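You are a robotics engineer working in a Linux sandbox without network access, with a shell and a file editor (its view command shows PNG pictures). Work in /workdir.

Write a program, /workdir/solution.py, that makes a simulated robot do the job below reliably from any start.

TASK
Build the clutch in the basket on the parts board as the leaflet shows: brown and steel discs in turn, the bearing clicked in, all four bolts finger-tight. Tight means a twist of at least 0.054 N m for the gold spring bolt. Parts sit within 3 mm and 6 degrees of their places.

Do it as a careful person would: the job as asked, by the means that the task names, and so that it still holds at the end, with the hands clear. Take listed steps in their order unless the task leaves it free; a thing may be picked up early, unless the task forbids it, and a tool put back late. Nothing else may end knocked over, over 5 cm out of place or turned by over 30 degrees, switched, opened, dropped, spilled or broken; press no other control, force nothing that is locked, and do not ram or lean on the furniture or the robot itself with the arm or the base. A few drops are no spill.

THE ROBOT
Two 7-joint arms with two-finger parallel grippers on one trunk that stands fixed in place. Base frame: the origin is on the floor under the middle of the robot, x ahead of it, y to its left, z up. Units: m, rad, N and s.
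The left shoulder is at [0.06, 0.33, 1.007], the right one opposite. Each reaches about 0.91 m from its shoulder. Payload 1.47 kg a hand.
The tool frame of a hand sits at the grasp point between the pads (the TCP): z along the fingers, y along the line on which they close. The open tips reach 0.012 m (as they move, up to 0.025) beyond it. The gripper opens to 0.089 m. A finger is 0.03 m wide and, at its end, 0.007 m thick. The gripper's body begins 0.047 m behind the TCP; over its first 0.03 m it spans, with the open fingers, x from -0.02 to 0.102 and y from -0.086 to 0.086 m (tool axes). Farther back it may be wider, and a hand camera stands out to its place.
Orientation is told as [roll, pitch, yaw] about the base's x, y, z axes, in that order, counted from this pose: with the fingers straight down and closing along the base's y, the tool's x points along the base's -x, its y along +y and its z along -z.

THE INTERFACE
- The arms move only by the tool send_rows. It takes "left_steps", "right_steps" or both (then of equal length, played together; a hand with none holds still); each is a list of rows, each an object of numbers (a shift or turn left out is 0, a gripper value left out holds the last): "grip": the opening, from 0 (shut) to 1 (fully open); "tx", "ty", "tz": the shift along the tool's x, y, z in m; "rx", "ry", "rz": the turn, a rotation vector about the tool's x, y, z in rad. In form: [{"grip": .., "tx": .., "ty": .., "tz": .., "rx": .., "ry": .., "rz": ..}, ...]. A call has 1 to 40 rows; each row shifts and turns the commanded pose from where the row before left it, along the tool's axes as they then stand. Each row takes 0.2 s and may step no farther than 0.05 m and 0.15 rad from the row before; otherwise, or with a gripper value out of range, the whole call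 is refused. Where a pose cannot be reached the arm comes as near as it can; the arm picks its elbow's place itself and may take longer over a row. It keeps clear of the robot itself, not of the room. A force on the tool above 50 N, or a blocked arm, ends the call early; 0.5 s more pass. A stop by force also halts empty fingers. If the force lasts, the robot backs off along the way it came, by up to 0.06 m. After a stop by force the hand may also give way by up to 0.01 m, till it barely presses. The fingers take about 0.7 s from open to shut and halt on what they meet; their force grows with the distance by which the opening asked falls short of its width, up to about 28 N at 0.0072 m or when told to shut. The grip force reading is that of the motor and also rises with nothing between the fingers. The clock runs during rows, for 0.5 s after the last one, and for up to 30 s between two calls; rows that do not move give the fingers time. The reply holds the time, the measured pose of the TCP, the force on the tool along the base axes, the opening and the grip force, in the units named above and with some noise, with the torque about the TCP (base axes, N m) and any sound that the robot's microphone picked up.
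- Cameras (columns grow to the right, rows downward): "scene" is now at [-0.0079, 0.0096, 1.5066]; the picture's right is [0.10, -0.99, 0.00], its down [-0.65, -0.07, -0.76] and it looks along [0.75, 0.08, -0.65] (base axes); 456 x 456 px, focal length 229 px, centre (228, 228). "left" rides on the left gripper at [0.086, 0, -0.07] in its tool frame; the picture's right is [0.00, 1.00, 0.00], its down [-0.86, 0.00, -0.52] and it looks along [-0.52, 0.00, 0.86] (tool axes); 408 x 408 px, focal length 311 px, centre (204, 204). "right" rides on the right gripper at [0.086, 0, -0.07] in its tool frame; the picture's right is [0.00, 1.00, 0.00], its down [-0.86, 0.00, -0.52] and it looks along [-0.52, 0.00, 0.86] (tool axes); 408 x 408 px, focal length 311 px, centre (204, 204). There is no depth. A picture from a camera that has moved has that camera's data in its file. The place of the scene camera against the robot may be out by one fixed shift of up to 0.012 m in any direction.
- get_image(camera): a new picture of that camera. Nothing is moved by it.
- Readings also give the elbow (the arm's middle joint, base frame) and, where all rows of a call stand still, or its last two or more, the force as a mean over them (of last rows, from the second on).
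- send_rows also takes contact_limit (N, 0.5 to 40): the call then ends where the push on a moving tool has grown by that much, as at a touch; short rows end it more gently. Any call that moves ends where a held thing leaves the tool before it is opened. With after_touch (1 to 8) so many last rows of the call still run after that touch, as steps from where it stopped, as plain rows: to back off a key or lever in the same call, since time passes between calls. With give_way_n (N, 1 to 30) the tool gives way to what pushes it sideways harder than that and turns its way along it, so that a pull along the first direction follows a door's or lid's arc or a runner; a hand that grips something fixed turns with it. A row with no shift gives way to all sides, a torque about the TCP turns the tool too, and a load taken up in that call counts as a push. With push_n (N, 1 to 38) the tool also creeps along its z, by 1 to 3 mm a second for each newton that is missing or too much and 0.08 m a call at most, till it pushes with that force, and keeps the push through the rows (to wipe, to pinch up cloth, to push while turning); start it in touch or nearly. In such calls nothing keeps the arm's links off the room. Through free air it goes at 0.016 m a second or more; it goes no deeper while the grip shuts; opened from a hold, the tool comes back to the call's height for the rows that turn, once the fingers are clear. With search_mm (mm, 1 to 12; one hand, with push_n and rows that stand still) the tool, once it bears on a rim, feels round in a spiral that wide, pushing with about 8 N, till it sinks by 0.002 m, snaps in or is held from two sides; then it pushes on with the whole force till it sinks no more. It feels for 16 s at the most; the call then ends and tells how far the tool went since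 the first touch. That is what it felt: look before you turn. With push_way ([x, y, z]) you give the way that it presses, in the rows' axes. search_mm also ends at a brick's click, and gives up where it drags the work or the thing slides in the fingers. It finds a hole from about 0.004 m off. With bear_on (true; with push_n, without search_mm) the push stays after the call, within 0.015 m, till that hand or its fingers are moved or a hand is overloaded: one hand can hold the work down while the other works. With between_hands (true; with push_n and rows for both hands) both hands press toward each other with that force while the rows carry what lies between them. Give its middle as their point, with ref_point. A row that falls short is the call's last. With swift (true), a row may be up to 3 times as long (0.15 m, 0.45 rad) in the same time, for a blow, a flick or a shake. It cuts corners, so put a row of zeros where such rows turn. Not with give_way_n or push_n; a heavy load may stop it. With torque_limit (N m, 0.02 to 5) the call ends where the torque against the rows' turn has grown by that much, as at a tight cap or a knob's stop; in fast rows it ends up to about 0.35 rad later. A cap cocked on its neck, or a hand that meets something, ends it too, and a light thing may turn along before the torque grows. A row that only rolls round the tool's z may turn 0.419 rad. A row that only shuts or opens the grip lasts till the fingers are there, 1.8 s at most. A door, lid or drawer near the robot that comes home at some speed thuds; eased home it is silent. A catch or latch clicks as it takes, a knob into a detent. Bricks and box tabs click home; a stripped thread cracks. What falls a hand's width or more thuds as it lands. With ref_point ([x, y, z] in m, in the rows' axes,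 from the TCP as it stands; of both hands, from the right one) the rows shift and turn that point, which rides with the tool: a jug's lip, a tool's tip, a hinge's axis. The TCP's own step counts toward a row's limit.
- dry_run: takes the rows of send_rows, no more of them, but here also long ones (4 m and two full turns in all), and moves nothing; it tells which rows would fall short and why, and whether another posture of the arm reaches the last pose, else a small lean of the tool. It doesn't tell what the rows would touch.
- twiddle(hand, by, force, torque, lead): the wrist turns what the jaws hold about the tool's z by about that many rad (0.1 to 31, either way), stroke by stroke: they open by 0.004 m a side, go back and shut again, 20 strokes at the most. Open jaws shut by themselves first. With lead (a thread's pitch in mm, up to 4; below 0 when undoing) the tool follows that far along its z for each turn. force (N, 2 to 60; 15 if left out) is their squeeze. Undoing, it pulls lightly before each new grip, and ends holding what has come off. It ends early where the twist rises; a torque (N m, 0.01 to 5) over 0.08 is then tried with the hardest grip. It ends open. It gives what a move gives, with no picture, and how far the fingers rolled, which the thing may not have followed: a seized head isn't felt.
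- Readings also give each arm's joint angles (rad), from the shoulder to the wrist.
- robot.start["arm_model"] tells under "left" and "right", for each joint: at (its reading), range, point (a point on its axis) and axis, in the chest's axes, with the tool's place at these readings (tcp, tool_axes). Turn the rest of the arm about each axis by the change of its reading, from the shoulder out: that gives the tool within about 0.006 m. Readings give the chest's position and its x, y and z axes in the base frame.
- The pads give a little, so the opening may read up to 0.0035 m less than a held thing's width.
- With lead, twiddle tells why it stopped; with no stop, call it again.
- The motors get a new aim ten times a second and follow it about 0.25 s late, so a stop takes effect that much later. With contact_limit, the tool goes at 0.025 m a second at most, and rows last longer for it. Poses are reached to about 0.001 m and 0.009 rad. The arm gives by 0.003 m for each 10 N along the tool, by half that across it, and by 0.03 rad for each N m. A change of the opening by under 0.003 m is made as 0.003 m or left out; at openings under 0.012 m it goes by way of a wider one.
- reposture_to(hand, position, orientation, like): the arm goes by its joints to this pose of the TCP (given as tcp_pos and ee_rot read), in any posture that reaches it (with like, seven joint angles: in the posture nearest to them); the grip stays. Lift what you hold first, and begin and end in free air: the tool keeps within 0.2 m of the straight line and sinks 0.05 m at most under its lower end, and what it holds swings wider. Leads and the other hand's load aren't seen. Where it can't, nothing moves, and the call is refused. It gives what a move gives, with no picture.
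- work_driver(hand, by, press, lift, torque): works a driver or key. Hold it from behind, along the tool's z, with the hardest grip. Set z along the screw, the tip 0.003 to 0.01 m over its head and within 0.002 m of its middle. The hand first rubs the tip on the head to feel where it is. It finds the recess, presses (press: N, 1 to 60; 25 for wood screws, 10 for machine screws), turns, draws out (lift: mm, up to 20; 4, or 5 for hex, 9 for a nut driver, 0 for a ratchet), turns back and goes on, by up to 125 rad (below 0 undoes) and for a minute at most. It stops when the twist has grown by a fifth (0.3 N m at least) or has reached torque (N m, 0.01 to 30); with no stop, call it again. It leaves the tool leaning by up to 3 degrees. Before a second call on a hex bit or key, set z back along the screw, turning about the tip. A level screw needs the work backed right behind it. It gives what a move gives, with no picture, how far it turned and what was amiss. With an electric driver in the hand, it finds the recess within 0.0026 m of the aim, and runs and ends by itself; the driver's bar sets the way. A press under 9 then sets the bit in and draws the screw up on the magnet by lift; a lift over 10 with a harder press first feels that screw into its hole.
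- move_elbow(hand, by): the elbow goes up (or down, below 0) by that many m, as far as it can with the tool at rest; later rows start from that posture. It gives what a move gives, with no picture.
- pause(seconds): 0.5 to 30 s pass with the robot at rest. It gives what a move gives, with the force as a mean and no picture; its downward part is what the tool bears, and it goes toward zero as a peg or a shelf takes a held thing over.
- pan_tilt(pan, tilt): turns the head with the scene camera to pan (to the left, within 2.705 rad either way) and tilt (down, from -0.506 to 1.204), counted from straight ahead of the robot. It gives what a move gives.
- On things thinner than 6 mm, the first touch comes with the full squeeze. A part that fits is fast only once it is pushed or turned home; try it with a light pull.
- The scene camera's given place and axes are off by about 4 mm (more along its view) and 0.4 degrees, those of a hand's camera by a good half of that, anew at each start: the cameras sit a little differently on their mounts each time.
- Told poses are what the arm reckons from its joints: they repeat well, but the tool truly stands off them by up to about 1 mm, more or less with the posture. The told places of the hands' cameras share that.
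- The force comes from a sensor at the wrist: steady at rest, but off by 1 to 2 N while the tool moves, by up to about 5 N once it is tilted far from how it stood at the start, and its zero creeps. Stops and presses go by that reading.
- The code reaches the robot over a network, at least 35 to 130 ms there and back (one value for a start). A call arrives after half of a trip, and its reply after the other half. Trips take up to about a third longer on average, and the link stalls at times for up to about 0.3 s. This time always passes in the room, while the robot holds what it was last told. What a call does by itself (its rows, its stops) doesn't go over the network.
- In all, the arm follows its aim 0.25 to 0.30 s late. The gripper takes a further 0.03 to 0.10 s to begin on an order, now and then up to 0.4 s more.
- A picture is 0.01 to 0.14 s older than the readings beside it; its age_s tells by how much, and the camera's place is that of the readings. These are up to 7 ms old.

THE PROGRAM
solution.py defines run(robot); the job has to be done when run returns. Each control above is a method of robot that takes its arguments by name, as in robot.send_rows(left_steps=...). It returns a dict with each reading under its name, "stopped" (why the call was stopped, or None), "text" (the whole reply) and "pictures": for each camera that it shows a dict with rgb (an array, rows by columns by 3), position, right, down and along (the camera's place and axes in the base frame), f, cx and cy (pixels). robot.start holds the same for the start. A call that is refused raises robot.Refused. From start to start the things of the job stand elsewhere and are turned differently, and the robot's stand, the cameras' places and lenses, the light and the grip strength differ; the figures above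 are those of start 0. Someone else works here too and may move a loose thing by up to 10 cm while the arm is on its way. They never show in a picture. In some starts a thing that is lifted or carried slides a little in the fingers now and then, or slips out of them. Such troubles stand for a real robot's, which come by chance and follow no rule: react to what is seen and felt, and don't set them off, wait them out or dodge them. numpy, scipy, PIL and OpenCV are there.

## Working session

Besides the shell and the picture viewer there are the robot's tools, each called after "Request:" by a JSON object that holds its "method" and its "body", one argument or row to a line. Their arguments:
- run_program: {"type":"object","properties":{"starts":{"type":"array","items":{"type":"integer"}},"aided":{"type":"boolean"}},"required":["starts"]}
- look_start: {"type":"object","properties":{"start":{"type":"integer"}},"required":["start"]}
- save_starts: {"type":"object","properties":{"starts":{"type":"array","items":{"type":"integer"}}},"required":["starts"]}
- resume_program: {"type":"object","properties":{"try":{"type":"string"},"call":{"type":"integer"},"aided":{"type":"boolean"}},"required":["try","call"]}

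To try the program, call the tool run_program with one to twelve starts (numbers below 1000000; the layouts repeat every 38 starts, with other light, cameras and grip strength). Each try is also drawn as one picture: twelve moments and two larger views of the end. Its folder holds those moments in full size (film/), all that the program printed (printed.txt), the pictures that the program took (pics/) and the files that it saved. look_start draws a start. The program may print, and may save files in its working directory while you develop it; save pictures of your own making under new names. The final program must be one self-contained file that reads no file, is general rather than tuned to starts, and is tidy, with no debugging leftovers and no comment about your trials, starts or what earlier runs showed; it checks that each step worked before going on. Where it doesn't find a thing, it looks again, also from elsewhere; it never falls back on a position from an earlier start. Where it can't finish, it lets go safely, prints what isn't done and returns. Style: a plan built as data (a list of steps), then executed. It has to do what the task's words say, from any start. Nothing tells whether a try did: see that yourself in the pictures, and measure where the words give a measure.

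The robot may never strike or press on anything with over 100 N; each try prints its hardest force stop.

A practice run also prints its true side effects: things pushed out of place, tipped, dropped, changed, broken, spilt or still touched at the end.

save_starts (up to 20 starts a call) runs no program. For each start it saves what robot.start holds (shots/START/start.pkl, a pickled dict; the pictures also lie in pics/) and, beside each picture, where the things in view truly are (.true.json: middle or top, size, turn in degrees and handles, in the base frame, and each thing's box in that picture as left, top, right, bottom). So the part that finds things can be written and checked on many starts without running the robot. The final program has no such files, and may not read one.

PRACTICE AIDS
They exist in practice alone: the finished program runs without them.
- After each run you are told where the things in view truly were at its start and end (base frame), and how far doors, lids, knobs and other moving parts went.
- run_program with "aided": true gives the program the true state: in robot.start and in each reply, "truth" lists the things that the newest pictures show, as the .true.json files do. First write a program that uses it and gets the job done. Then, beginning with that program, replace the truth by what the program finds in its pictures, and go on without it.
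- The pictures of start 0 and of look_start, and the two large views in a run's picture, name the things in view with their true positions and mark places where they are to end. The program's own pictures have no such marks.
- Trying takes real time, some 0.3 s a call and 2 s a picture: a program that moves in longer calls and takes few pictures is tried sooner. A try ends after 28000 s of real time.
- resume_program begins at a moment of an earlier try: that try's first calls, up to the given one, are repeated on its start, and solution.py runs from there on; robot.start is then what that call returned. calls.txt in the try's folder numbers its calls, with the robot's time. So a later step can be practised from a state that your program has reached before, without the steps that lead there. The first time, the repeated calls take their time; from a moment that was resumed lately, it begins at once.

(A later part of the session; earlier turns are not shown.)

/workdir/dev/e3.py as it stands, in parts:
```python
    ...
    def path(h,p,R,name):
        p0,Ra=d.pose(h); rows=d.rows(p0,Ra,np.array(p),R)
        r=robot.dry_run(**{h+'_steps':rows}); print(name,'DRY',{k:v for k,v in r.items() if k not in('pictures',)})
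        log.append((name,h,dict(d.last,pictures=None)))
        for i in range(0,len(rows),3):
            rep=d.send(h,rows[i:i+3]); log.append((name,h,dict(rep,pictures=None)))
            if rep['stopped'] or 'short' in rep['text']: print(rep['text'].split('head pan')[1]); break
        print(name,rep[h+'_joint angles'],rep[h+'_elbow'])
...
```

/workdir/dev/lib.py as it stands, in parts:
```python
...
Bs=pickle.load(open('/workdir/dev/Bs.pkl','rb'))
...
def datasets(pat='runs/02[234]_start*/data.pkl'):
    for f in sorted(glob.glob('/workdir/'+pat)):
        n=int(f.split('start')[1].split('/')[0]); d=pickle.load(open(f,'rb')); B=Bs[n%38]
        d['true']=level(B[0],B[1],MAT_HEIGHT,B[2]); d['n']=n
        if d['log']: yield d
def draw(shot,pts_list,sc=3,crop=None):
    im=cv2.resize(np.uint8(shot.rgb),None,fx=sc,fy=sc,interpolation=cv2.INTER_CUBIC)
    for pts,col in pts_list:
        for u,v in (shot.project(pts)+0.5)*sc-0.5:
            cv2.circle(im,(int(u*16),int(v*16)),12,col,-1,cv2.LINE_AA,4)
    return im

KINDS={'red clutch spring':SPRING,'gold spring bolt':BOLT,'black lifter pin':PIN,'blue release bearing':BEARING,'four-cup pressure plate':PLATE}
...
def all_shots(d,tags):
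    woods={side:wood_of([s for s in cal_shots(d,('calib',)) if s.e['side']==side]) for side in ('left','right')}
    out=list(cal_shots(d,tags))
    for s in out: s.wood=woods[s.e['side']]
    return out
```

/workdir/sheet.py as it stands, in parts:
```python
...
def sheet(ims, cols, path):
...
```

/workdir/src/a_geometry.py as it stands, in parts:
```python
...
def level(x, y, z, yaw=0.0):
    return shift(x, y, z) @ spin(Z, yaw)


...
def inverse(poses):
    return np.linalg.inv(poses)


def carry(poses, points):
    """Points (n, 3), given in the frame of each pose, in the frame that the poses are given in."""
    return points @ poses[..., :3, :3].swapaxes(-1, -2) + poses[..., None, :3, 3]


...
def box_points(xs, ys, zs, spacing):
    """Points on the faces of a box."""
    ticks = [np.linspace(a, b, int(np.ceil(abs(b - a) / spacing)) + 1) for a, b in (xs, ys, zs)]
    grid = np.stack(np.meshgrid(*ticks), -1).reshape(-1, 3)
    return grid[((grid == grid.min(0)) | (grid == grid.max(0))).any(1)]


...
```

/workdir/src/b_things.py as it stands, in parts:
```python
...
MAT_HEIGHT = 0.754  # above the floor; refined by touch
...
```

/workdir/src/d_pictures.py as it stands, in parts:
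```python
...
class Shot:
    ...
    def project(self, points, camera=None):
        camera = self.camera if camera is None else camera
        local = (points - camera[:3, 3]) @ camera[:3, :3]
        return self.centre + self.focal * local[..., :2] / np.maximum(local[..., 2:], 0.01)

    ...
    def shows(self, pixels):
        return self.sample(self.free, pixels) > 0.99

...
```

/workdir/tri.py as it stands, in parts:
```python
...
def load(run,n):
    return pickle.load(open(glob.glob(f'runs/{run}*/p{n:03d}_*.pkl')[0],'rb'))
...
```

View /workdir/start0/pics/000_scene.png

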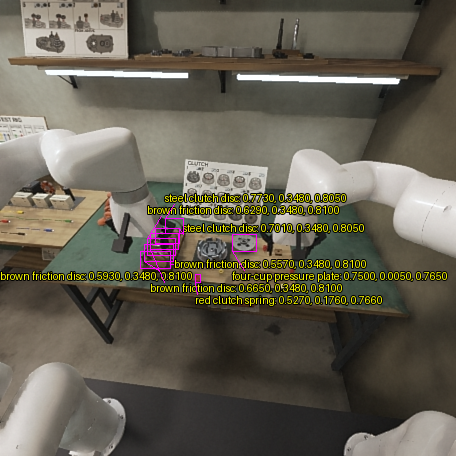

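```bash
cd /workdir && cat dev/e8.py dev/e9.py dev/e11.py dev/e12.py dev/e13.py dev/e14.py; cat show2.py sheet.py
```

```text
def top(d,B):
    d.up(d.r.pause(seconds=.5))
    return sorted([t for t in d.truth('disc') if abs(t[1][1]-B[1])<0.1],key=lambda t:t[1][2])[-1]
def disc(d,B,slot,tl=22,az=-22.5,shift=0.0005):
    brown=slot<4
    C=B+[-0.118+0.036*slot,0.208,0.810 if brown else 0.805]
    zt=np.array([0,0,-1.])
    over=0.0065
    off=0.054-over+tip(0.003)
    pg=C-zt*off
    if brown: az=0
    u=hdir(az); zp,n=pitch_down(u,np.radians(tl))
    far=B+(u*0.0565+[0,0,0.8005-0.002] if brown else u*0.054+[0,0,0.779+0.0046*(slot-4)])
    Cp=far-zp*(0.0565 if brown else 0.054)-u*(shift if brown else 0.001)
    pp=Cp-zp*off
    up=pg+[0,0,0.135]
    sg=-1
    Rg=tool(zt,[sg,0,0]); Rp=tool(zp,sg*n)
    seq=[(pg+[0,0,0.05],Rg),(pg,Rg),(up,Rg),(pp+[0,0,0.12],Rp),(pp,Rp)]
    d.grip('left',0.016)
    d.ready('left',seq)
    d.go('left',pg,Rg,step=0.01,quiet=1); d.grip('left',0)
    d.go('left',up,Rg,step=0.03,quiet=1); d.go('left',pp+[0,0,0.12],Rp,quiet=1)
    d.go('left',pp+[0,0,0.015],Rp,step=0.03,quiet=1)
    d.go('left',pp,Rp,step=0.003,quiet=1)
    d.grip('left',0.009)
    rep=d.go('left',d.pose('left')[0]-zp*0.02,Rp,step=0.003,quiet=1); d.pic('right','d')
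    T=top(d,B); print('RES',slot,T)
    d.go('left',d.pose('left')[0]+[0,0,0.12],Rp,quiet=1)
    if not brown: return abs(T[3])>=179
    d.grip('left',0.063)
    y0=np.pi+np.radians((T[2]+22.5)%45-22.5 if 0 else 0); turn=np.radians(-(T[2]%45) if T[2]%45<22.5 else 45-T[2]%45)
    Ra=ori(yaw=y0-turn); Rb=ori(yaw=y0)
    c=np.array(T[1])*[1,1,0]
    at=lambda c,z:c+[0,0,z+tip(0.056)]
    d.ready('left',[(at(c,0.92),Ra),(at(c,0.8),Ra),(at(c,0.8),Rb)])
    d.go('left',at(c,0.83),Ra,quiet=1)
    d.go('left',at(c,0.7915),Ra,step=0.01,quiet=1)
    d.grip('left',0.080)
    d.go('left',at(c,0.795),Ra,step=0.003); d.go('left',at(B,0.795),Rb,turn=0.06)
    d.pic('left','in'); print('HELD',top(d,B))
    d.go('left',at(B,0.7865),Rb,step=0.003,contact_limit=3)
    d.grip('left',0.056)
    d.go('left',at(B,0.92),Rb,quiet=1); d.pic('right','d')
    T=top(d,B); print('RES2',slot,T)
    return abs(T[3])>=179 and T[1][2]<0.795
def run(robot):
    d=Dev2(robot)
    B=np.array([0.525,0.04,0])
    d.view('right',B+[0,0,0.80],0.26,110,30,'b')
    for slot in [0,4,1,5,2,6,3]:
        if not disc(d,B,slot): break
def T(d,key,cam=None):
    if cam: d.pic(cam,'t')
    d.up(d.r.pause(seconds=.5)); return d.truth(key)
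def run(robot):
    d=Dev2(robot); print([k for k in robot.start])
    B=np.array([0.525,0.04,0]); h='right'; Z=np.array([0,0,1.])
    d.view('left',B+[0,0,0.80],0.24,-100,28,'b')
    P=np.array([0.585,-0.14,0]); R=ori(yaw=np.pi)
    at=lambda c,z,w:c+[0,0,z+tip(w)]
    d.grip(h,0.045)
    d.ready(h,[(at(P,0.88,.032),R),(at(P,0.77,.032),R),(at(B,0.83,.032),R)])
    print(T(d,'plate bearing',h))
    d.go(h,at(P,0.78,.032),R,quiet=1)
    d.go(h,at(P,0.765,.045),R,step=0.002,contact_limit=3)
    print('face',d.pose(h)[0][2]-tip(.045))
    d.go(h,d.pose(h)[0]+Z*0.003,R); d.grip(h,0)
    z0=d.pose(h)[0][2]
    d.go(h,at(P,0.86,.032),R,step=0.02); print(T(d,'plate',h),d.last[h+'_wrist_force'])
    d.go(h,at(B,0.86,.032),R,step=0.02)
    d.go(h,B+Z*(z0+0.809-0.752+0.004),R,step=0.01); print(T(d,'plate','left'))
    d.go(h,B+Z*(z0+0.809-0.752-0.03),R,step=0.002,contact_limit=3); print(T(d,'plate','left'))
    print('tips',d.pose(h)[0][2]-tip(.032))
    d.grip(h,0.040); d.go(h,at(B,0.88,.04),R); print(T(d,'plate basket','left')); d.pic(h,'t')
def T(d,key,cam=None):
    if cam: d.pic(cam,'t')
    d.up(d.r.pause(seconds=.5)); return d.truth(key)
def run(robot):
    d=Dev2(robot)
    B=np.array([0.525,0.04,0]); h='right'; Z=np.array([0,0,1.])
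    at=lambda c,z,w:np.array(c)*[1,1,0]+[0,0,z+tip(w)]
    c=np.array([0.391,-0.315,0.752]); t=np.radians(40)
    z=np.array([0,np.sin(t),-np.cos(t)]); R=tool(z,[1,0,0])
    if R[2,0]<0: R=tool(z,[-1,0,0])
    p=c-z*(tip(.026)-0.001)
    d.grip(h,0.04); d.ready(h,[(p-z*0.04+Z*0.08,R),(p-z*0.04,R),(p,R)])
    d.go(h,p-z*0.03,R,quiet=1); d.go(h,p,R,step=0.003,contact_limit=3); d.grip(h,0)
    d.go(h,p+Z*0.06,R); print(T(d,'bearing',h))
    R2=rx(np.radians(-54))@R; S=np.array([0.56,-0.14,0.756]); p2=S-R2[:,2]*(tip(.026)-0.001)
    d.go(h,p2+Z*0.05,R2); print(T(d,'bearing',h))
    d.go(h,p2-Z*0.003,R2,step=0.003,contact_limit=3); d.grip(h,0.04); d.go(h,p2+Z*0.05,R2,quiet=1)
    b=T(d,'bearing',h); print(b); c=np.array(b[0][1])
    R=ori(yaw=np.pi*.75)
    d.ready(h,[(at(c,0.80,.026),R)]); d.go(h,at(c,0.756,.026),R,step=0.01); d.grip(h,0)
    d.go(h,at(c,0.83,.026),R); print(T(d,'bearing',h))
    d.go(h,at(B+[0,.0005,0],0.83,.026),R); d.go(h,at(B+[0,.0005,0],0.815,.026),R)
    d.go(h,at(B+[0,.0005,0],0.80,.026),R,step=0.002,contact_limit=3); print(T(d,'bearing','left'),'tips',d.pose(h)[0][2]-tip(.026))
    d.grip(h,0.030); d.go(h,at(B,0.84,.026),R); print(T(d,'bearing','left'))
    d.grip(h,0); R=ori(yaw=np.pi); d.go(h,at(B,0.815,0),R)
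    d.go(h,at(B,0.80,0),R,step=0.002,contact_limit=3); print('tips',d.pose(h)[0][2]-tip(0))
    for f in (10,20,30):
        rep=d.send(h,[{}]*15,push_n=f); print(f,tail(rep),rep[h+'_wrist_force'],d.pose(h)[0][2]-tip(0),T(d,'bearing plate'))
    d.go(h,at(B,0.87,0),R); print(T(d,'bearing plate','left')); d.grip(h,0.089); d.pic(h,'t')
def T(d,key,cam=None):
    if cam: d.pic(cam,'t')
    d.up(d.r.pause(seconds=.5)); return [t for t in d.truth(key) if t[1][2]>0.785]
def run(robot):
    d=Dev2(robot)
    B=np.array([0.526,0.041,0]); h='right'; Z=np.array([0,0,1.])
    at=lambda c,z,w:np.array(c)*[1,1,0]+[0,0,z+tip(w)]
    for c,az in zip([[0.464,-0.182,0.766],[0.385,-0.159,0.766],[0.67,-0.098,0.754],[0.564,-0.33,0.754]],[45,135,225,315]):
        P=B+hdir(az)*0.027
        R=ori(yaw=np.radians(az%180+90 if az%180<90 else az%180+90)-np.pi/2+(np.pi if az%180<90 else 0))
        d.grip(h,0.03); d.ready(h,[(at(c,0.85,.017),R),(at(c,0.77,.017),R),(at(P,0.83,.017),R)])
        d.go(h,at(c,c[2]+0.006,.017),R,step=0.02,quiet=1); d.grip(h,0)
        d.go(h,at(c,0.845,.017),R,quiet=1); d.go(h,at(P,0.845,.017),R,quiet=1); d.go(h,at(P,0.834,.017),R,quiet=1)
        d.go(h,at(P,0.808,.017),R,step=0.003,contact_limit=3)
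        d.grip(h,0.023); d.go(h,at(P,0.85,.017),R,quiet=1); print('RES',T(d,'red','left'))
def T(d,key,cam=None):
    if cam: d.pic(cam,'t')
    d.up(d.r.pause(seconds=.5)); return [t for t in d.truth(key) if t[1][2]>0.785]
def run(robot):
    d=Dev2(robot)
    B=np.array([0.526,0.041,0]); h='right'; Z=np.array([0,0,1.])
    at=lambda c,z,w:np.array(c)*[1,1,0]+[0,0,z+tip(w)]
    P=B+hdir(315)*0.027; R=d.pose(h)[1]
    d.grip(h,0); d.go(h,at(P,0.825,0),R,quiet=1); d.go(h,at(P,0.805,0),R,step=0.003,contact_limit=4); print('tips',d.pose(h)[0][2]-tip(0))
    d.go(h,at(P,0.86,0),R,quiet=1); print(T(d,'red','left')[-1:])
    for c,az in zip([[0.517,-0.061,0.763]],[315]):
        P=B+hdir(az)*0.027
        R=ori(yaw=np.radians(az%180+90 if az%180<90 else az%180+90)-np.pi/2+(np.pi if az%180<90 else 0))
        d.grip(h,0.022); d.ready(h,[(at(c,0.85,.01),R),(at(c,0.77,.01),R),(at(P,0.83,.01),R)])
        d.go(h,at(c,0.768,.01),R,step=0.02,quiet=1); d.grip(h,0)
        d.go(h,at(c,0.84,.01),R,quiet=1); print(T(d,'gold',h)); d.go(h,at(P,0.84,.01),R,quiet=1); d.go(h,at(P,0.83,.01),R,quiet=1)
        d.go(h,at(P,0.808,.01),R,step=0.002,contact_limit=3); print('tips',d.pose(h)[0][2]-tip(.01),T(d,'gold','left'))
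        rep=d.send(h,[{}]*10,push_n=4); print('tips',d.pose(h)[0][2]-tip(.01),T(d,'gold'),tail(rep))
        for i in range(4):
            rep=d.up(robot.twiddle(hand=h,by=15,lead=1.0,torque=0.08))
            print('TW',d.pose(h)[0][2]-tip(.01),rep['stopped'],tail(rep),rep['clock'],T(d,'gold','left'))
        print([k for k in rep])
def T(d,key,cam=None):
    if cam: d.pic(cam,'t')
    d.up(d.r.pause(seconds=.5)); return [t for t in d.truth(key) if t[1][2]>0.785]
def run(robot):
    d=Dev2(robot)
    B=np.array([0.526,0.0405,0]); h='right'; Z=np.array([0,0,1.])
    at=lambda c,z,w:np.array(c)*[1,1,0]+[0,0,z+tip(w)]
    d.go(h,d.pose(h)[0]+Z*0.04,quiet=1)
    for c,az,e in zip([[0.529,-0.261,0.763],[0.395,0.034,0.763]],[225,135],[0.0015,0.003]):
        P=B+hdir(az)*0.027+[e,0,0]
        R=ori(yaw=np.radians(az))
        d.grip(h,0.022); d.ready(h,[(at(c,0.85,.01),R),(at(c,0.77,.01),R),(at(P,0.83,.01),R)])
        d.go(h,at(c,0.768,.01),R,step=0.02,quiet=1); d.grip(h,0)
        d.go(h,at(c,0.84,.01),R,quiet=1); d.go(h,at(P,0.84,.01),R,quiet=1); d.go(h,at(P,0.83,.01),R,quiet=1)
        d.go(h,at(P,0.808,.01),R,step=0.002,contact_limit=3); print('tips',d.pose(h)[0][2]-tip(.01),T(d,'gold','left'))
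        rep=d.send(h,[{}]*10,push_n=5,search_mm=4); print('search',d.pose(h)[0]-at(P,0,0.01),T(d,'gold'),tail(rep),rep['clock'],rep[h+'_wrist_force'])
        d.grip(h,0.018); d.go(h,at(P,0.86,.01),R); print('REL',T(d,'gold','left'))
    c=[0.481,-0.309,0.761]; P=B; R=ori(yaw=np.radians(135))
    d.grip(h,0.026); d.ready(h,[(at(c,0.85,.01),R),(at(c,0.77,.01),R),(at(P,0.83,.01),R)])
    d.go(h,at(c,0.765,.01),R,step=0.02,quiet=1); d.grip(h,0)
    d.go(h,at(c,0.845,.01),R,quiet=1); d.go(h,at(P,0.845,.01),R,quiet=1); d.go(h,at(P,0.825,.01),R,quiet=1)
    d.go(h,at(P,0.805,.01),R,step=0.002,contact_limit=3); print('tips',d.pose(h)[0][2]-tip(.01),T(d,'pin','left'))
    d.grip(h,0.018); d.go(h,at(P,0.87,.01),R); print('REL',T(d,'pin','left')); d.grip(h,0.089); d.pic(h)
import sys, pickle, numpy as np, cv2
from sheet import sheet
# show2.py data.pkl out cols scale from to
d=pickle.load(open(sys.argv[1],'rb'))['log']
ims=[]
for i,e in list(enumerate(d))[int(sys.argv[5]):int(sys.argv[6])]:
    im=np.ascontiguousarray(e['pic']['rgb'][::-1,::-1]); sc=float(sys.argv[4])
    im=cv2.resize(im,None,fx=sc,fy=sc,interpolation=cv2.INTER_CUBIC)
    cv2.putText(im,f"{i} {e['tag']} {e['side'][0]}",(4,14),0,0.5,(255,255,0),1); ims.append(im)
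sheet(ims,int(sys.argv[3]),sys.argv[2])
import sys, pickle, numpy as np, cv2
def sheet(ims, cols, path):
    h=max(i.shape[0] for i in ims); w=max(i.shape[1] for i in ims)
    rows=(len(ims)+cols-1)//cols
    out=np.zeros((rows*h,cols*w,3),np.uint8)
    for k,i in enumerate(ims):
        if i.ndim==2: i=np.dstack([i]*3)
        r,c=divmod(k,cols); out[r*h:r*h+i.shape[0],c*w:c*w+i.shape[1]]=i
    cv2.imwrite(path,out[:,:,::-1])
```

```bash
cd /workdir && ls runs | tail -30 && python3 -c "
import pickle
d=pickle.load(open('runs/022_start17/data.pkl','rb')) if __import__('os').path.exists('runs/022_start17/data.pkl') else None
import glob
for f in sorted(glob.glob('runs/02[234]_start*/data.pkl')):
    d=pickle.load(open(f,'rb')); print(f,len(d['log']),''.join(e['tag'][0]+e['side'][0].upper() for e in d['log'][:20]))
"
```

```text
011_start78
012_start2
013_start2
014_start2
015_start2
016_start2
017_start2
018_start2
019_start2
020_start2
021_start2
022_start2
023_start10
023_start12
023_start13
023_start16
023_start17
023_start24
023_start27
023_start32
023_start34
023_start7
024_start45
024_start48
024_start51
024_start54
024_start62
024_start65
024_start70
024_start72
runs/022_start2/data.pkl 38 cLcLcLcLcLcRcRcRcRcRsRsRsRsRsRsRrRrRcRcR
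runs/023_start10/data.pkl 8 cLcLcLcLcLcRcRcR
runs/023_start12/data.pkl 40 cLcLcLcLcLcRcRcRcRcRsRsRsRsRsRsRrRrRcRcR
runs/023_start13/data.pkl 18 cLcLcLcLcLcRcRcRcRcRsRsRsRsRsRsRrLrL
runs/023_start16/data.pkl 18 cLcLcLcLcLcRcRcRcRcRsRsRsRsRsRsRrRrL
runs/023_start17/data.pkl 40 cLcLcLcLcLcRcRcRcRcRsRsRsRsRsRsRrLrLcLcL
runs/023_start24/data.pkl 18 cLcLcLcLcLcRcRcRcRcRsRsRsRsRsRsLrLrL
runs/023_start27/data.pkl 18 cLcLcLcLcLcRcRcRcRcRsRsRsRsRsRsLrLrL
runs/023_start32/data.pkl 18 cLcLcLcLcLcRcRcRcRcRsRsRsRsRsRsRrRrL
runs/023_start34/data.pkl 18 cLcLcLcLcLcRcRcRcRcRsRsRsRsRsRsRrRrL
runs/023_start7/data.pkl 18 cLcLcLcLcLcRcRcRcRcRsRsRsRsRsRsLrLrL
runs/024_start45/data.pkl 40 cLcLcLcLcLcRcRcRcRcRsRsRsRsRsRsLrLrLcLcL
runs/024_start48/data.pkl 40 cLcLcLcLcLcRcRcRcRcRsLsLsLsLsLsLrLrLcLcL
runs/024_start51/data.pkl 40 cLcLcLcLcLcRcRcRcRcRsRsRsRsRsRsRrLrLcLcL
runs/024_start54/data.pkl 40 cLcLcLcLcLcRcRcRcRcRsRsRsRsRsRsRrRrLcLcL
runs/024_start62/data.pkl 0 
runs/024_start65/data.pkl 40 cLcLcLcLcLcRcRcRcRcRsRsRsRsRsRsLrLrLcLcL
runs/024_start70/data.pkl 40 cLcLcLcLcLcRcRcRcRcRsRsRsRsRsRsRrRrLcLcL
runs/024_start72/data.pkl 40 cLcLcLcLcLcRcRcRcRcRsRsRsRsRsRsRrRrLcLcL
```

```bash
cd /workdir && python3 show2.py runs/023_start17/data.pkl v/a.png 4 1.0 8 20
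```

```text
(no output)
```

View /workdir/v/a.png

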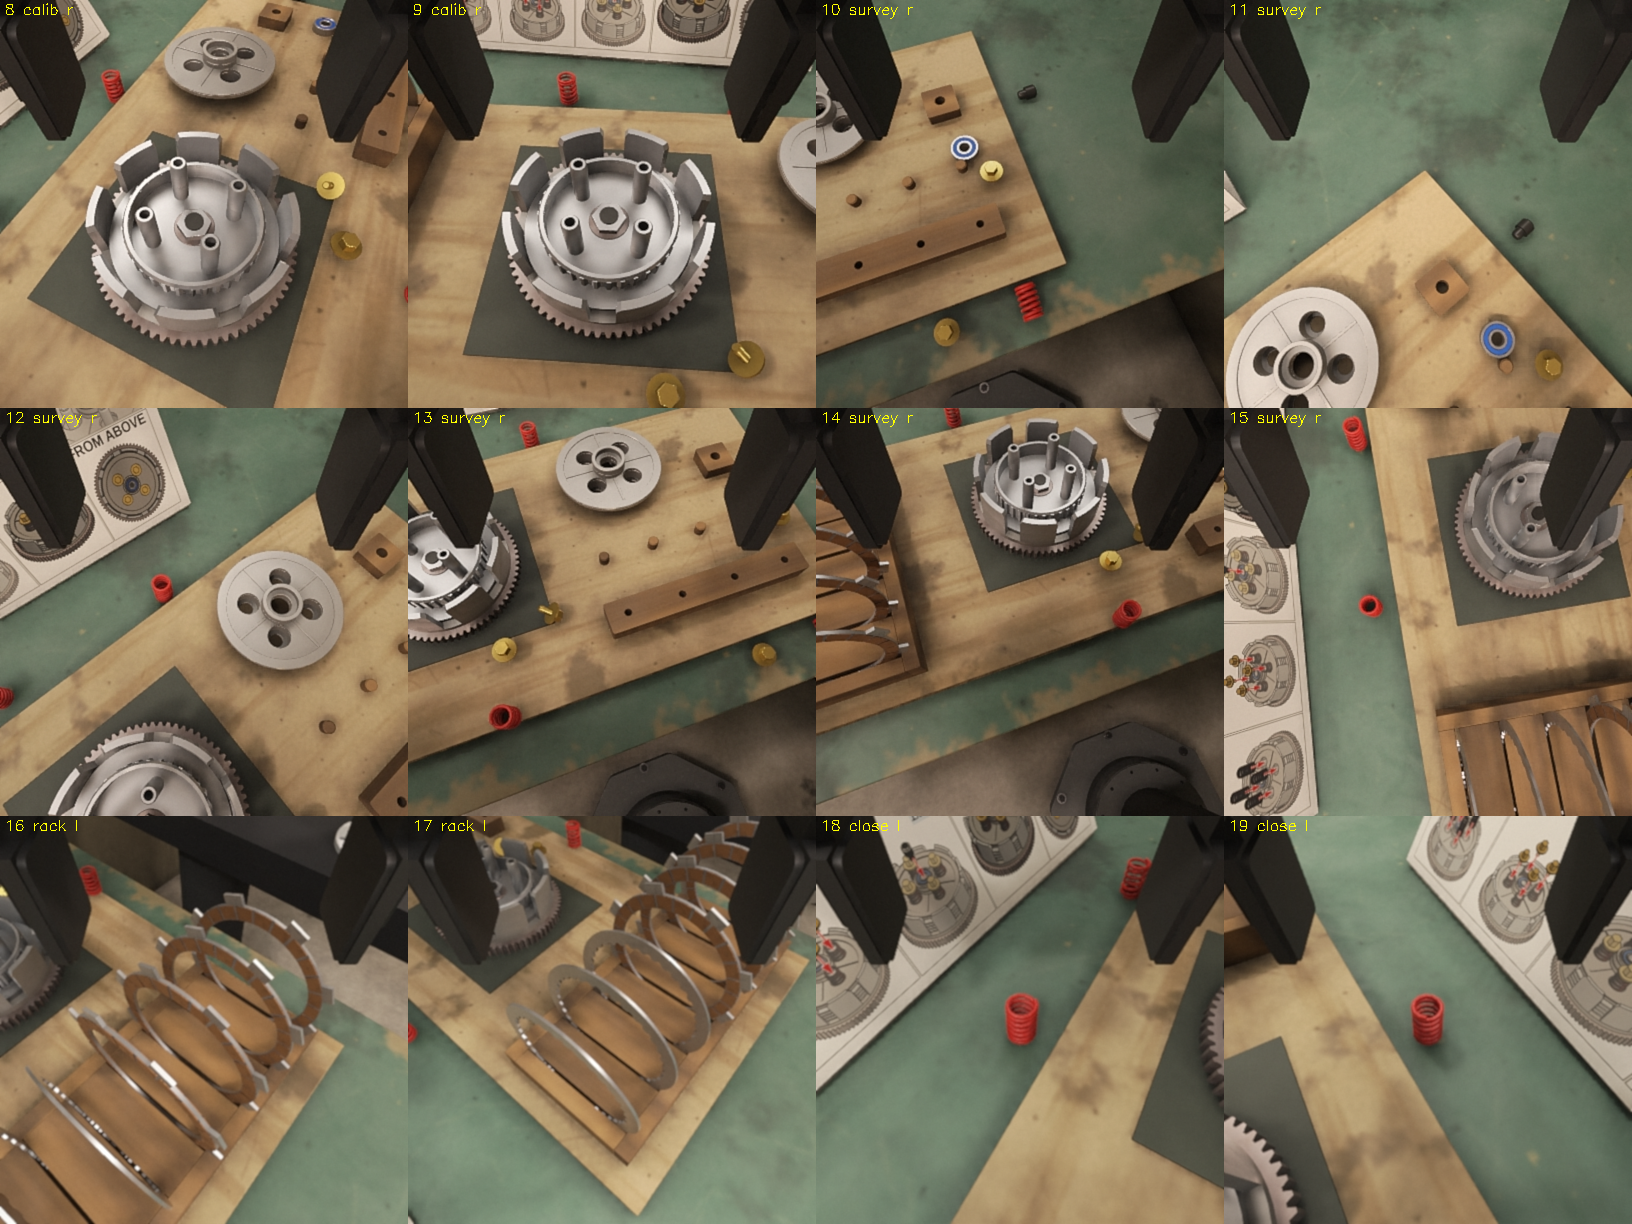

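```bash
cd /workdir && cat > t8.py <<'EOF'
exec(open('dev/lib.py').read())
allp={}
def add(n,t):
    if t['name'] not in KINDS: return
    B=Bs[n%38]; b=level(B[0],B[1],MAT_HEIGHT,B[2])
    c=carry(inverse(b),np.array([t['centre']]))[0]
    key=(t['name'],round(c[0],2),round(c[1],2))
    L=allp.setdefault(n%38,{})
    for k in L:
        if k[0]==key[0] and abs(k[1]-key[1])<0.015 and abs(k[2]-key[2])<0.015: return
    L[key]=(c,t)
for d in datasets():
    for t in d['things']: add(d['n'],t)
for f in glob.glob('shots/*/pics/*.true.json'):
    n=int(f.split('/')[1]); j=json.load(open(f))
    for t in (j['things'] if isinstance(j,dict) else j): add(n,t)
pickle.dump(allp,open('dev/allp.pkl','wb'))
print(list(allp[17].values())[0])
for n in sorted(allp):
    s=''
    for k,(c,t) in sorted(allp[n].items()):
        s+=' %s(%d,%d,%d%s)'%({'r':'S','g':'B','b':'P' if 'pin' in k[0] else 'R','f':'PL'}[k[0][0]],*np.round(c*1000),'' if abs(t.get('tilt',0))<3 else ' t%d'%t['tilt'])
    print(n,np.round(Bs[n],2),s)
EOF
python3 t8.py
```

```text
(array([ 0.06 , -0.18 ,  0.011]), {'name': 'four-cup pressure plate', 'centre': [0.585, -0.04, 0.765], 'size': [0.108, 0.108, 0.026], 'yaw': -90.0, 'tilt': 0, 'foot_top_z': [0.752, 0.778]})
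0 [0.68 0.14 0.  ]  P(92,-334,7) PL(75,-135,11) B(-148,-297,9) B(-102,-52,9) B(-67,-122,9) B(115,-264,9) S(-148,36,12) S(-67,-340,12) S(50,-231,12) S(158,-150,0)
1 [0.62 0.19 0.  ]  P(69,-372,-4) PL(80,-181,11) B(-161,-163,-3) B(-133,25,9) B(-119,-58,9) S(-171,61,-5 t90) S(-115,-361,0) S(-122,-248,12) S(-74,-237,12)
2 [0.52 0.04 0.  ]  P(-44,-349,7) R(-134,-355,-2 t55) PL(60,-180,11) B(-130,-6,9) B(-8,-101,9) B(4,-301,9) B(195,-280,-3) S(-140,-199,12) S(-61,-222,12) S(39,-370,0) S(145,-138,0)
3 [ 0.57 -0.01  0.  ]  P(7,-309,7) PL(101,-171,11) B(-166,-111,-3) B(-143,-268,9) B(-131,2,9) S(-99,-101,12) S(-104,-52,12) S(101,-300,12) S(124,-59,12)
4 [0.57 0.09 0.  ]  P(10,-348,7) PL(92,-155,11) B(-141,-165,9) B(-108,24,9) B(107,-253,9) S(-177,-81,0) S(-145,-21,12) S(-22,-263,12) S(-6,-315,12)
5 [ 0.62 -0.01  0.  ]  P(-103,-344,7) PL(46,-168,11) B(-155,-210,-3) B(-51,-246,9) B(145,-250,-3) S(-125,-109,12) S(-113,-15,12) S(87,-373,0) S(158,-69,-5 t90)
6 [0.68 0.14 0.  ]  P(-9,-307,7) R(145,-285,-10) PL(94,-163,11) B(-173,-6,-3) B(-137,-369,-3) B(-63,-101,9) B(86,-267,9) S(-167,43,0) S(-146,-270,12) S(-131,50,12) S(133,-366,0)
7 [0.72 0.09 0.  ]  P(-70,-331,7) R(-26,-328,2) PL(60,-180,11) B(-114,-106,9) B(-62,-106,9) B(8,-371,-3) B(5,-268,9) S(-149,-132,12) S(-127,-24,12) S(-121,-172,12) S(153,-306,0)
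8 [0.57 0.09 0.  ]  P(-170,-353,-4) PL(-27,-196,11) B(-143,-83,9) B(122,-94,9) B(156,-254,-3) S(-175,-169,0) S(-148,43,12) S(-130,-262,12) S(117,-311,12)
9 [0.57 0.04 0.  ]  P(72,-336,7) PL(60,-180,11) B(-179,3,-3) B(-134,24,9) B(124,-60,9) S(24,-95,12) S(97,7,12) S(103,58,12) S(118,-336,12)
10 [0.48 0.47 0.79]  P(120,-332,7) R(153,-286,-10) PL(-8,-145,11) PL(59,-180,11) B(-172,-301,-3) B(-167,-140,-3) B(-56,-264,9) B(141,-137,-3) S(-170,-62,0) S(-11,-333,12) S(40,-266,12) S(150,43,-5 t90)
11 [0.68 0.14 0.  ]  P(121,-368,-4) PL(37,-147,11) B(-177,-199,-3) B(-173,-50,-3) B(-36,-284,9) S(-176,-126,0) S(-130,64,12) S(-105,1,12) S(65,-340,12)
12 [0.52 0.04 0.  ]  P(50,-335,7) R(-3,-374,-10) PL(26,-170,11) B(-190,-69,-3 t180) B(-94,-52,9) B(97,-294,9) B(155,-235,-3) S(-179,-132,0) S(-173,-7,0) S(-123,-359,0) S(157,81,-5 t90)
13 [0.57 0.14 0.  ]  P(-76,-374,-4) R(-155,-344,-2 t47) PL(78,-162,11) B(-166,0,-3) B(-92,-102,8 t122) B(128,-366,-3) B(144,-262,-3) S(-179,-75,0) S(-112,-49,12) S(12,-273,12) S(148,-327,0)
14 [ 0.62 -0.01  0.  ]  P(-97,-358,-4) PL(60,-180,11) B(-143,-121,9) B(-39,-154,9) B(113,-98,9) S(-129,-251,12) S(146,-357,-5 t90) S(146,-148,0) S(152,2,0)
15 [ 0.57 -0.01  0.  ]  P(-18,-309,7) PL(82,-190,11) B(-136,-170,9) B(-140,46,9) B(96,20,9) S(-178,-21,-5 t90) S(-96,5,12) S(-61,-283,12) S(155,-302,-5 t90)
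16 [0.57 0.04 0.  ]  P(3,-388,-5 t180) R(72,-355,-2 t49) PL(60,-180,11) B(-145,-239,9) B(13,-273,9) B(62,-288,9) B(125,72,9) S(-173,-357,0) S(-133,-176,12) S(-74,-112,12) S(170,-273,0)
17 [0.52 0.14 0.  ]  P(31,-380,-7 t90) R(-18,-300,2) PL(60,-180,11) B(-168,-241,-3) B(-93,-35,9) B(-73,-79,9 t133) B(-53,-316,9) S(-168,-310,-5 t90) S(-145,-25,12) S(143,-115,0) S(153,49,0)
18 [0.62 0.14 0.  ]  P(81,-360,-4) PL(60,-180,11) B(4,-396,-4 t122) B(-1,-101,9) B(145,-248,-3) S(-170,-218,-5 t90) S(-142,-99,12) S(64,-306,12) S(102,-95,12)
19 [0.62 0.09 0.  ]  P(69,-363,-7 t90) R(154,-362,-10) PL(79,-178,11) B(-176,-10,-3) B(-63,-292,9) B(110,-86,9) S(-137,-174,12) S(-2,-370,0)
20 [0.62 0.09 0.  ]  P(2,-310,7) PL(68,-186,11) B(-176,-133,-3) B(-93,37,9) B(127,-288,9) B(136,-41,-3) S(-143,-49,12) S(-138,80,12) S(-108,-366,0) S(-107,-54,12)
21 [0.57 0.09 0.  ]  P(150,-284,-7 t90) PL(60,-180,11) B(-173,-223,-3) B(-133,-329,9) B(-46,-283,9) S(-138,-102,12) S(43,-339,12) S(124,-100,12) S(170,-275,0)
22 [0.57 0.04 0.  ]  P(-19,-373,-4) PL(8,-240,11) B(-139,51,9) B(-127,-190,9) B(-36,-97,9) S(-175,-307,-5 t90) S(-137,-230,12) S(-122,-35,12) S(-92,49,12)
23 [0.57 0.09 0.  ]  P(-150,-361,-4) PL(60,-180,11) B(-177,-34,-3) B(-142,-220,9) B(146,-125,-3) S(-170,-266,0) S(-62,-156,12) S(144,-239,0) S(153,-300,-5 t90)
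24 [0.62 0.19 0.  ]  P(172,-327,-5 t180) R(-9,-322,2) PL(47,-198,11) B(-172,-46,-3) B(-159,30,-3) B(-125,-347,9) B(-109,-93,9) S(-173,-249,-5 t90) S(-65,-114,12) S(-35,-242,12) S(28,-367,0)
25 [0.57 0.14 0.  ]  P(-166,-319,-7 t90) PL(106,-198,11) B(-177,-97,-3) B(-172,-8,-3) B(15,-92,9) S(-179,-197,-5 t90) S(-160,-137,0) S(-63,-110,12) S(69,-317,12)
26 [0.57 0.04 0.  ]  P(92,-371,-4) PL(60,-180,11) B(-118,-27,9) B(-92,69,9) B(92,-41,9) S(-140,-152,12) S(-116,-72,12) S(12,-92,12) S(45,-363,0)
27 [0.68 0.09 0.  ]  P(-136,-308,7) R(-29,-345,2) PL(74,-195,11) B(-179,-267,-3) B(-173,-79,-3) B(-55,-345,9) B(-48,-144,9) S(-146,-225,12) S(-107,-373,-5 t90) S(-106,-69,12) S(-71,-209,12)
28 [0.62 0.09 0.  ]  P(-71,-327,7) PL(62,-212,11) B(-98,-71,9) B(-52,-273,9 t180) B(111,-92,9) S(-176,-13,0) S(-171,-111,0) S(-93,-30,12) S(102,-361,0)
29 [0.57 0.19 0.  ]  P(-67,-300,7) PL(60,-180,11) B(-132,22,9) B(-38,-217,9) B(99,24,9) S(-160,-171,0) S(-94,4,12) S(15,-371,0) S(106,-80,12)
30 [0.57 0.09 0.  ]  P(-139,-325,7) PL(74,-210,11) B(-168,37,-3) B(-132,-90,9) B(-117,-26,9) S(-169,-212,-5 t90) S(-62,-207,12) S(102,68,12) S(136,-365,0)
31 [0.57 0.04 0.  ]  P(-41,-342,7) PL(51,-138,11) B(-166,-22,-3) B(-112,-6,9) B(144,23,-3) S(-131,-206,12) S(-39,-310,12) S(-45,-113,12) S(141,-261,0)
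32 [0.62 0.04 0.  ]  P(130,-378,-7 t90) R(81,-304,2) PL(10,-144,11) B(-187,-163,-3 t180) B(-146,-66,9) B(-114,-344,9 t180) B(5,-260,9) S(-168,-14,0) S(-165,-333,0) S(158,22,-5 t90) S(185,-270,0)
33 [0.62 0.14 0.  ]  P(-160,-346,-4) PL(33,-212,11) B(-159,-200,-3) B(47,-311,9) B(125,-83,9) S(-165,-142,0) S(-101,-61,12) S(46,-369,-5 t90) S(154,-267,-5 t90)
34 [0.57 0.04 0.  ]  P(-5,-388,-7 t90) R(116,-309,2) PL(68,-158,11) B(-141,-22,9) B(-71,-170,9) B(-31,-286,9 t12) B(92,-266,9) S(-145,-217,12) S(-91,10,12) S(-26,-324,12) S(47,-329,12) S(155,34,0)
35 [0.57 0.04 0.  ]  P(-26,-330,7) PL(60,-180,11) B(-31,-96,9) B(118,-81,9) B(146,-170,-3) S(-179,-82,0) S(-159,84,0) S(-123,53,12) S(-79,-368,0)
36 [0.68 0.19 0.  ]  P(40,-336,7) R(-92,-374,-10) PL(43,-229,11) B(-179,22,-3) B(-142,0,9) B(120,-364,-3) B(136,49,-3) S(-173,-206,-5 t90) S(-143,-370,0) S(-108,53,12) S(157,-51,0)
37 [0.57 0.09 0.  ]  P(108,-366,-4) PL(60,-180,11) B(-166,-83,-3) B(-79,-97,9) B(-50,-165,9) S(-166,-5,0) S(-36,-313,12) S(140,-190,0) S(157,56,-5 t90)
```

```bash
cd /workdir && cat > t9.py <<'EOF'
exec(open('dev/lib.py').read())
ims=[]
names=set()
for d in datasets():
    for t in d['things']: names.add(t['name'])
    L=[t for t in d['things'] if 'leaf' in t['name']]
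    if not L: print(d['n'],'none'); continue
    t=L[0]; c=carry(inverse(d['true']),np.array([t['centre']]))[0]
    print(d['n'],c,t['size'],t['yaw'],t.get('tilt'))
    if d['n'] in (17,12,2):
        P=level(*t['centre'],np.radians(t['yaw']))
        s=np.array(t['size'])/2
        for sh in all_shots(d,('survey','close','calib')):
            b=box_points((-s[0],s[0]),(-s[1],s[1]),(-s[2],-s[2]+1e-6),0.005)
            b=b[(np.abs(np.abs(b[:,0])-s[0])<1e-6)|(np.abs(np.abs(b[:,1])-s[1])<1e-6)]
            pts=carry(P,b)+sh.off
            if sh.shows(sh.project(pts)).sum()>130: ims.append(draw(sh,[(pts,(255,0,0))],1))
print(names,len(ims))
sheet(ims[:8],4,'v/a.png')
EOF
python3 t9.py
```

```text
2 [0.307 0.005 0.119] [0.42, 0.193, 0.265] -98.0 0
10 [0.3169 0.0404 0.119 ] [0.42, 0.193, 0.265] -59.0 0
12 [ 0.296 -0.055  0.119] [0.42, 0.193, 0.265] -86.0 0
13 [0.295 0.    0.119] [0.42, 0.193, 0.265] -99.0 0
16 [ 0.319 -0.018  0.119] [0.42, 0.193, 0.265] -106.0 0
17 [0.314 0.006 0.119] [0.42, 0.193, 0.265] -93.0 0
24 [ 0.283 -0.016  0.119] [0.42, 0.193, 0.265] -87.0 0
27 [0.29  0.03  0.119] [0.42, 0.193, 0.265] -87.0 0
32 [0.313 0.056 0.119] [0.42, 0.193, 0.265] -101.0 0
34 [0.306 0.036 0.119] [0.42, 0.193, 0.265] -90.0 0
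7 [0.314 0.033 0.119] [0.42, 0.193, 0.265] -85.0 0
45 [0.314 0.033 0.119] [0.42, 0.193, 0.265] -85.0 0
48 [0.3169 0.0404 0.119 ] [0.42, 0.193, 0.265] -59.0 0
51 [0.295 0.    0.119] [0.42, 0.193, 0.265] -99.0 0
54 [ 0.319 -0.018  0.119] [0.42, 0.193, 0.265] -106.0 0
65 [0.29  0.03  0.119] [0.42, 0.193, 0.265] -87.0 0
70 [0.313 0.056 0.119] [0.42, 0.193, 0.265] -101.0 0
72 [0.306 0.036 0.119] [0.42, 0.193, 0.265] -90.0 0
{'orange shop t-shirt', 'black lifter pin', 'clutch basket with hub', 'clutch parts board', 'steel clutch disc', 'clutch leaflet', 'blue release bearing', 'red clutch spring', 'four-cup pressure plate', 'gold spring bolt', 'brown friction disc'} 18
```

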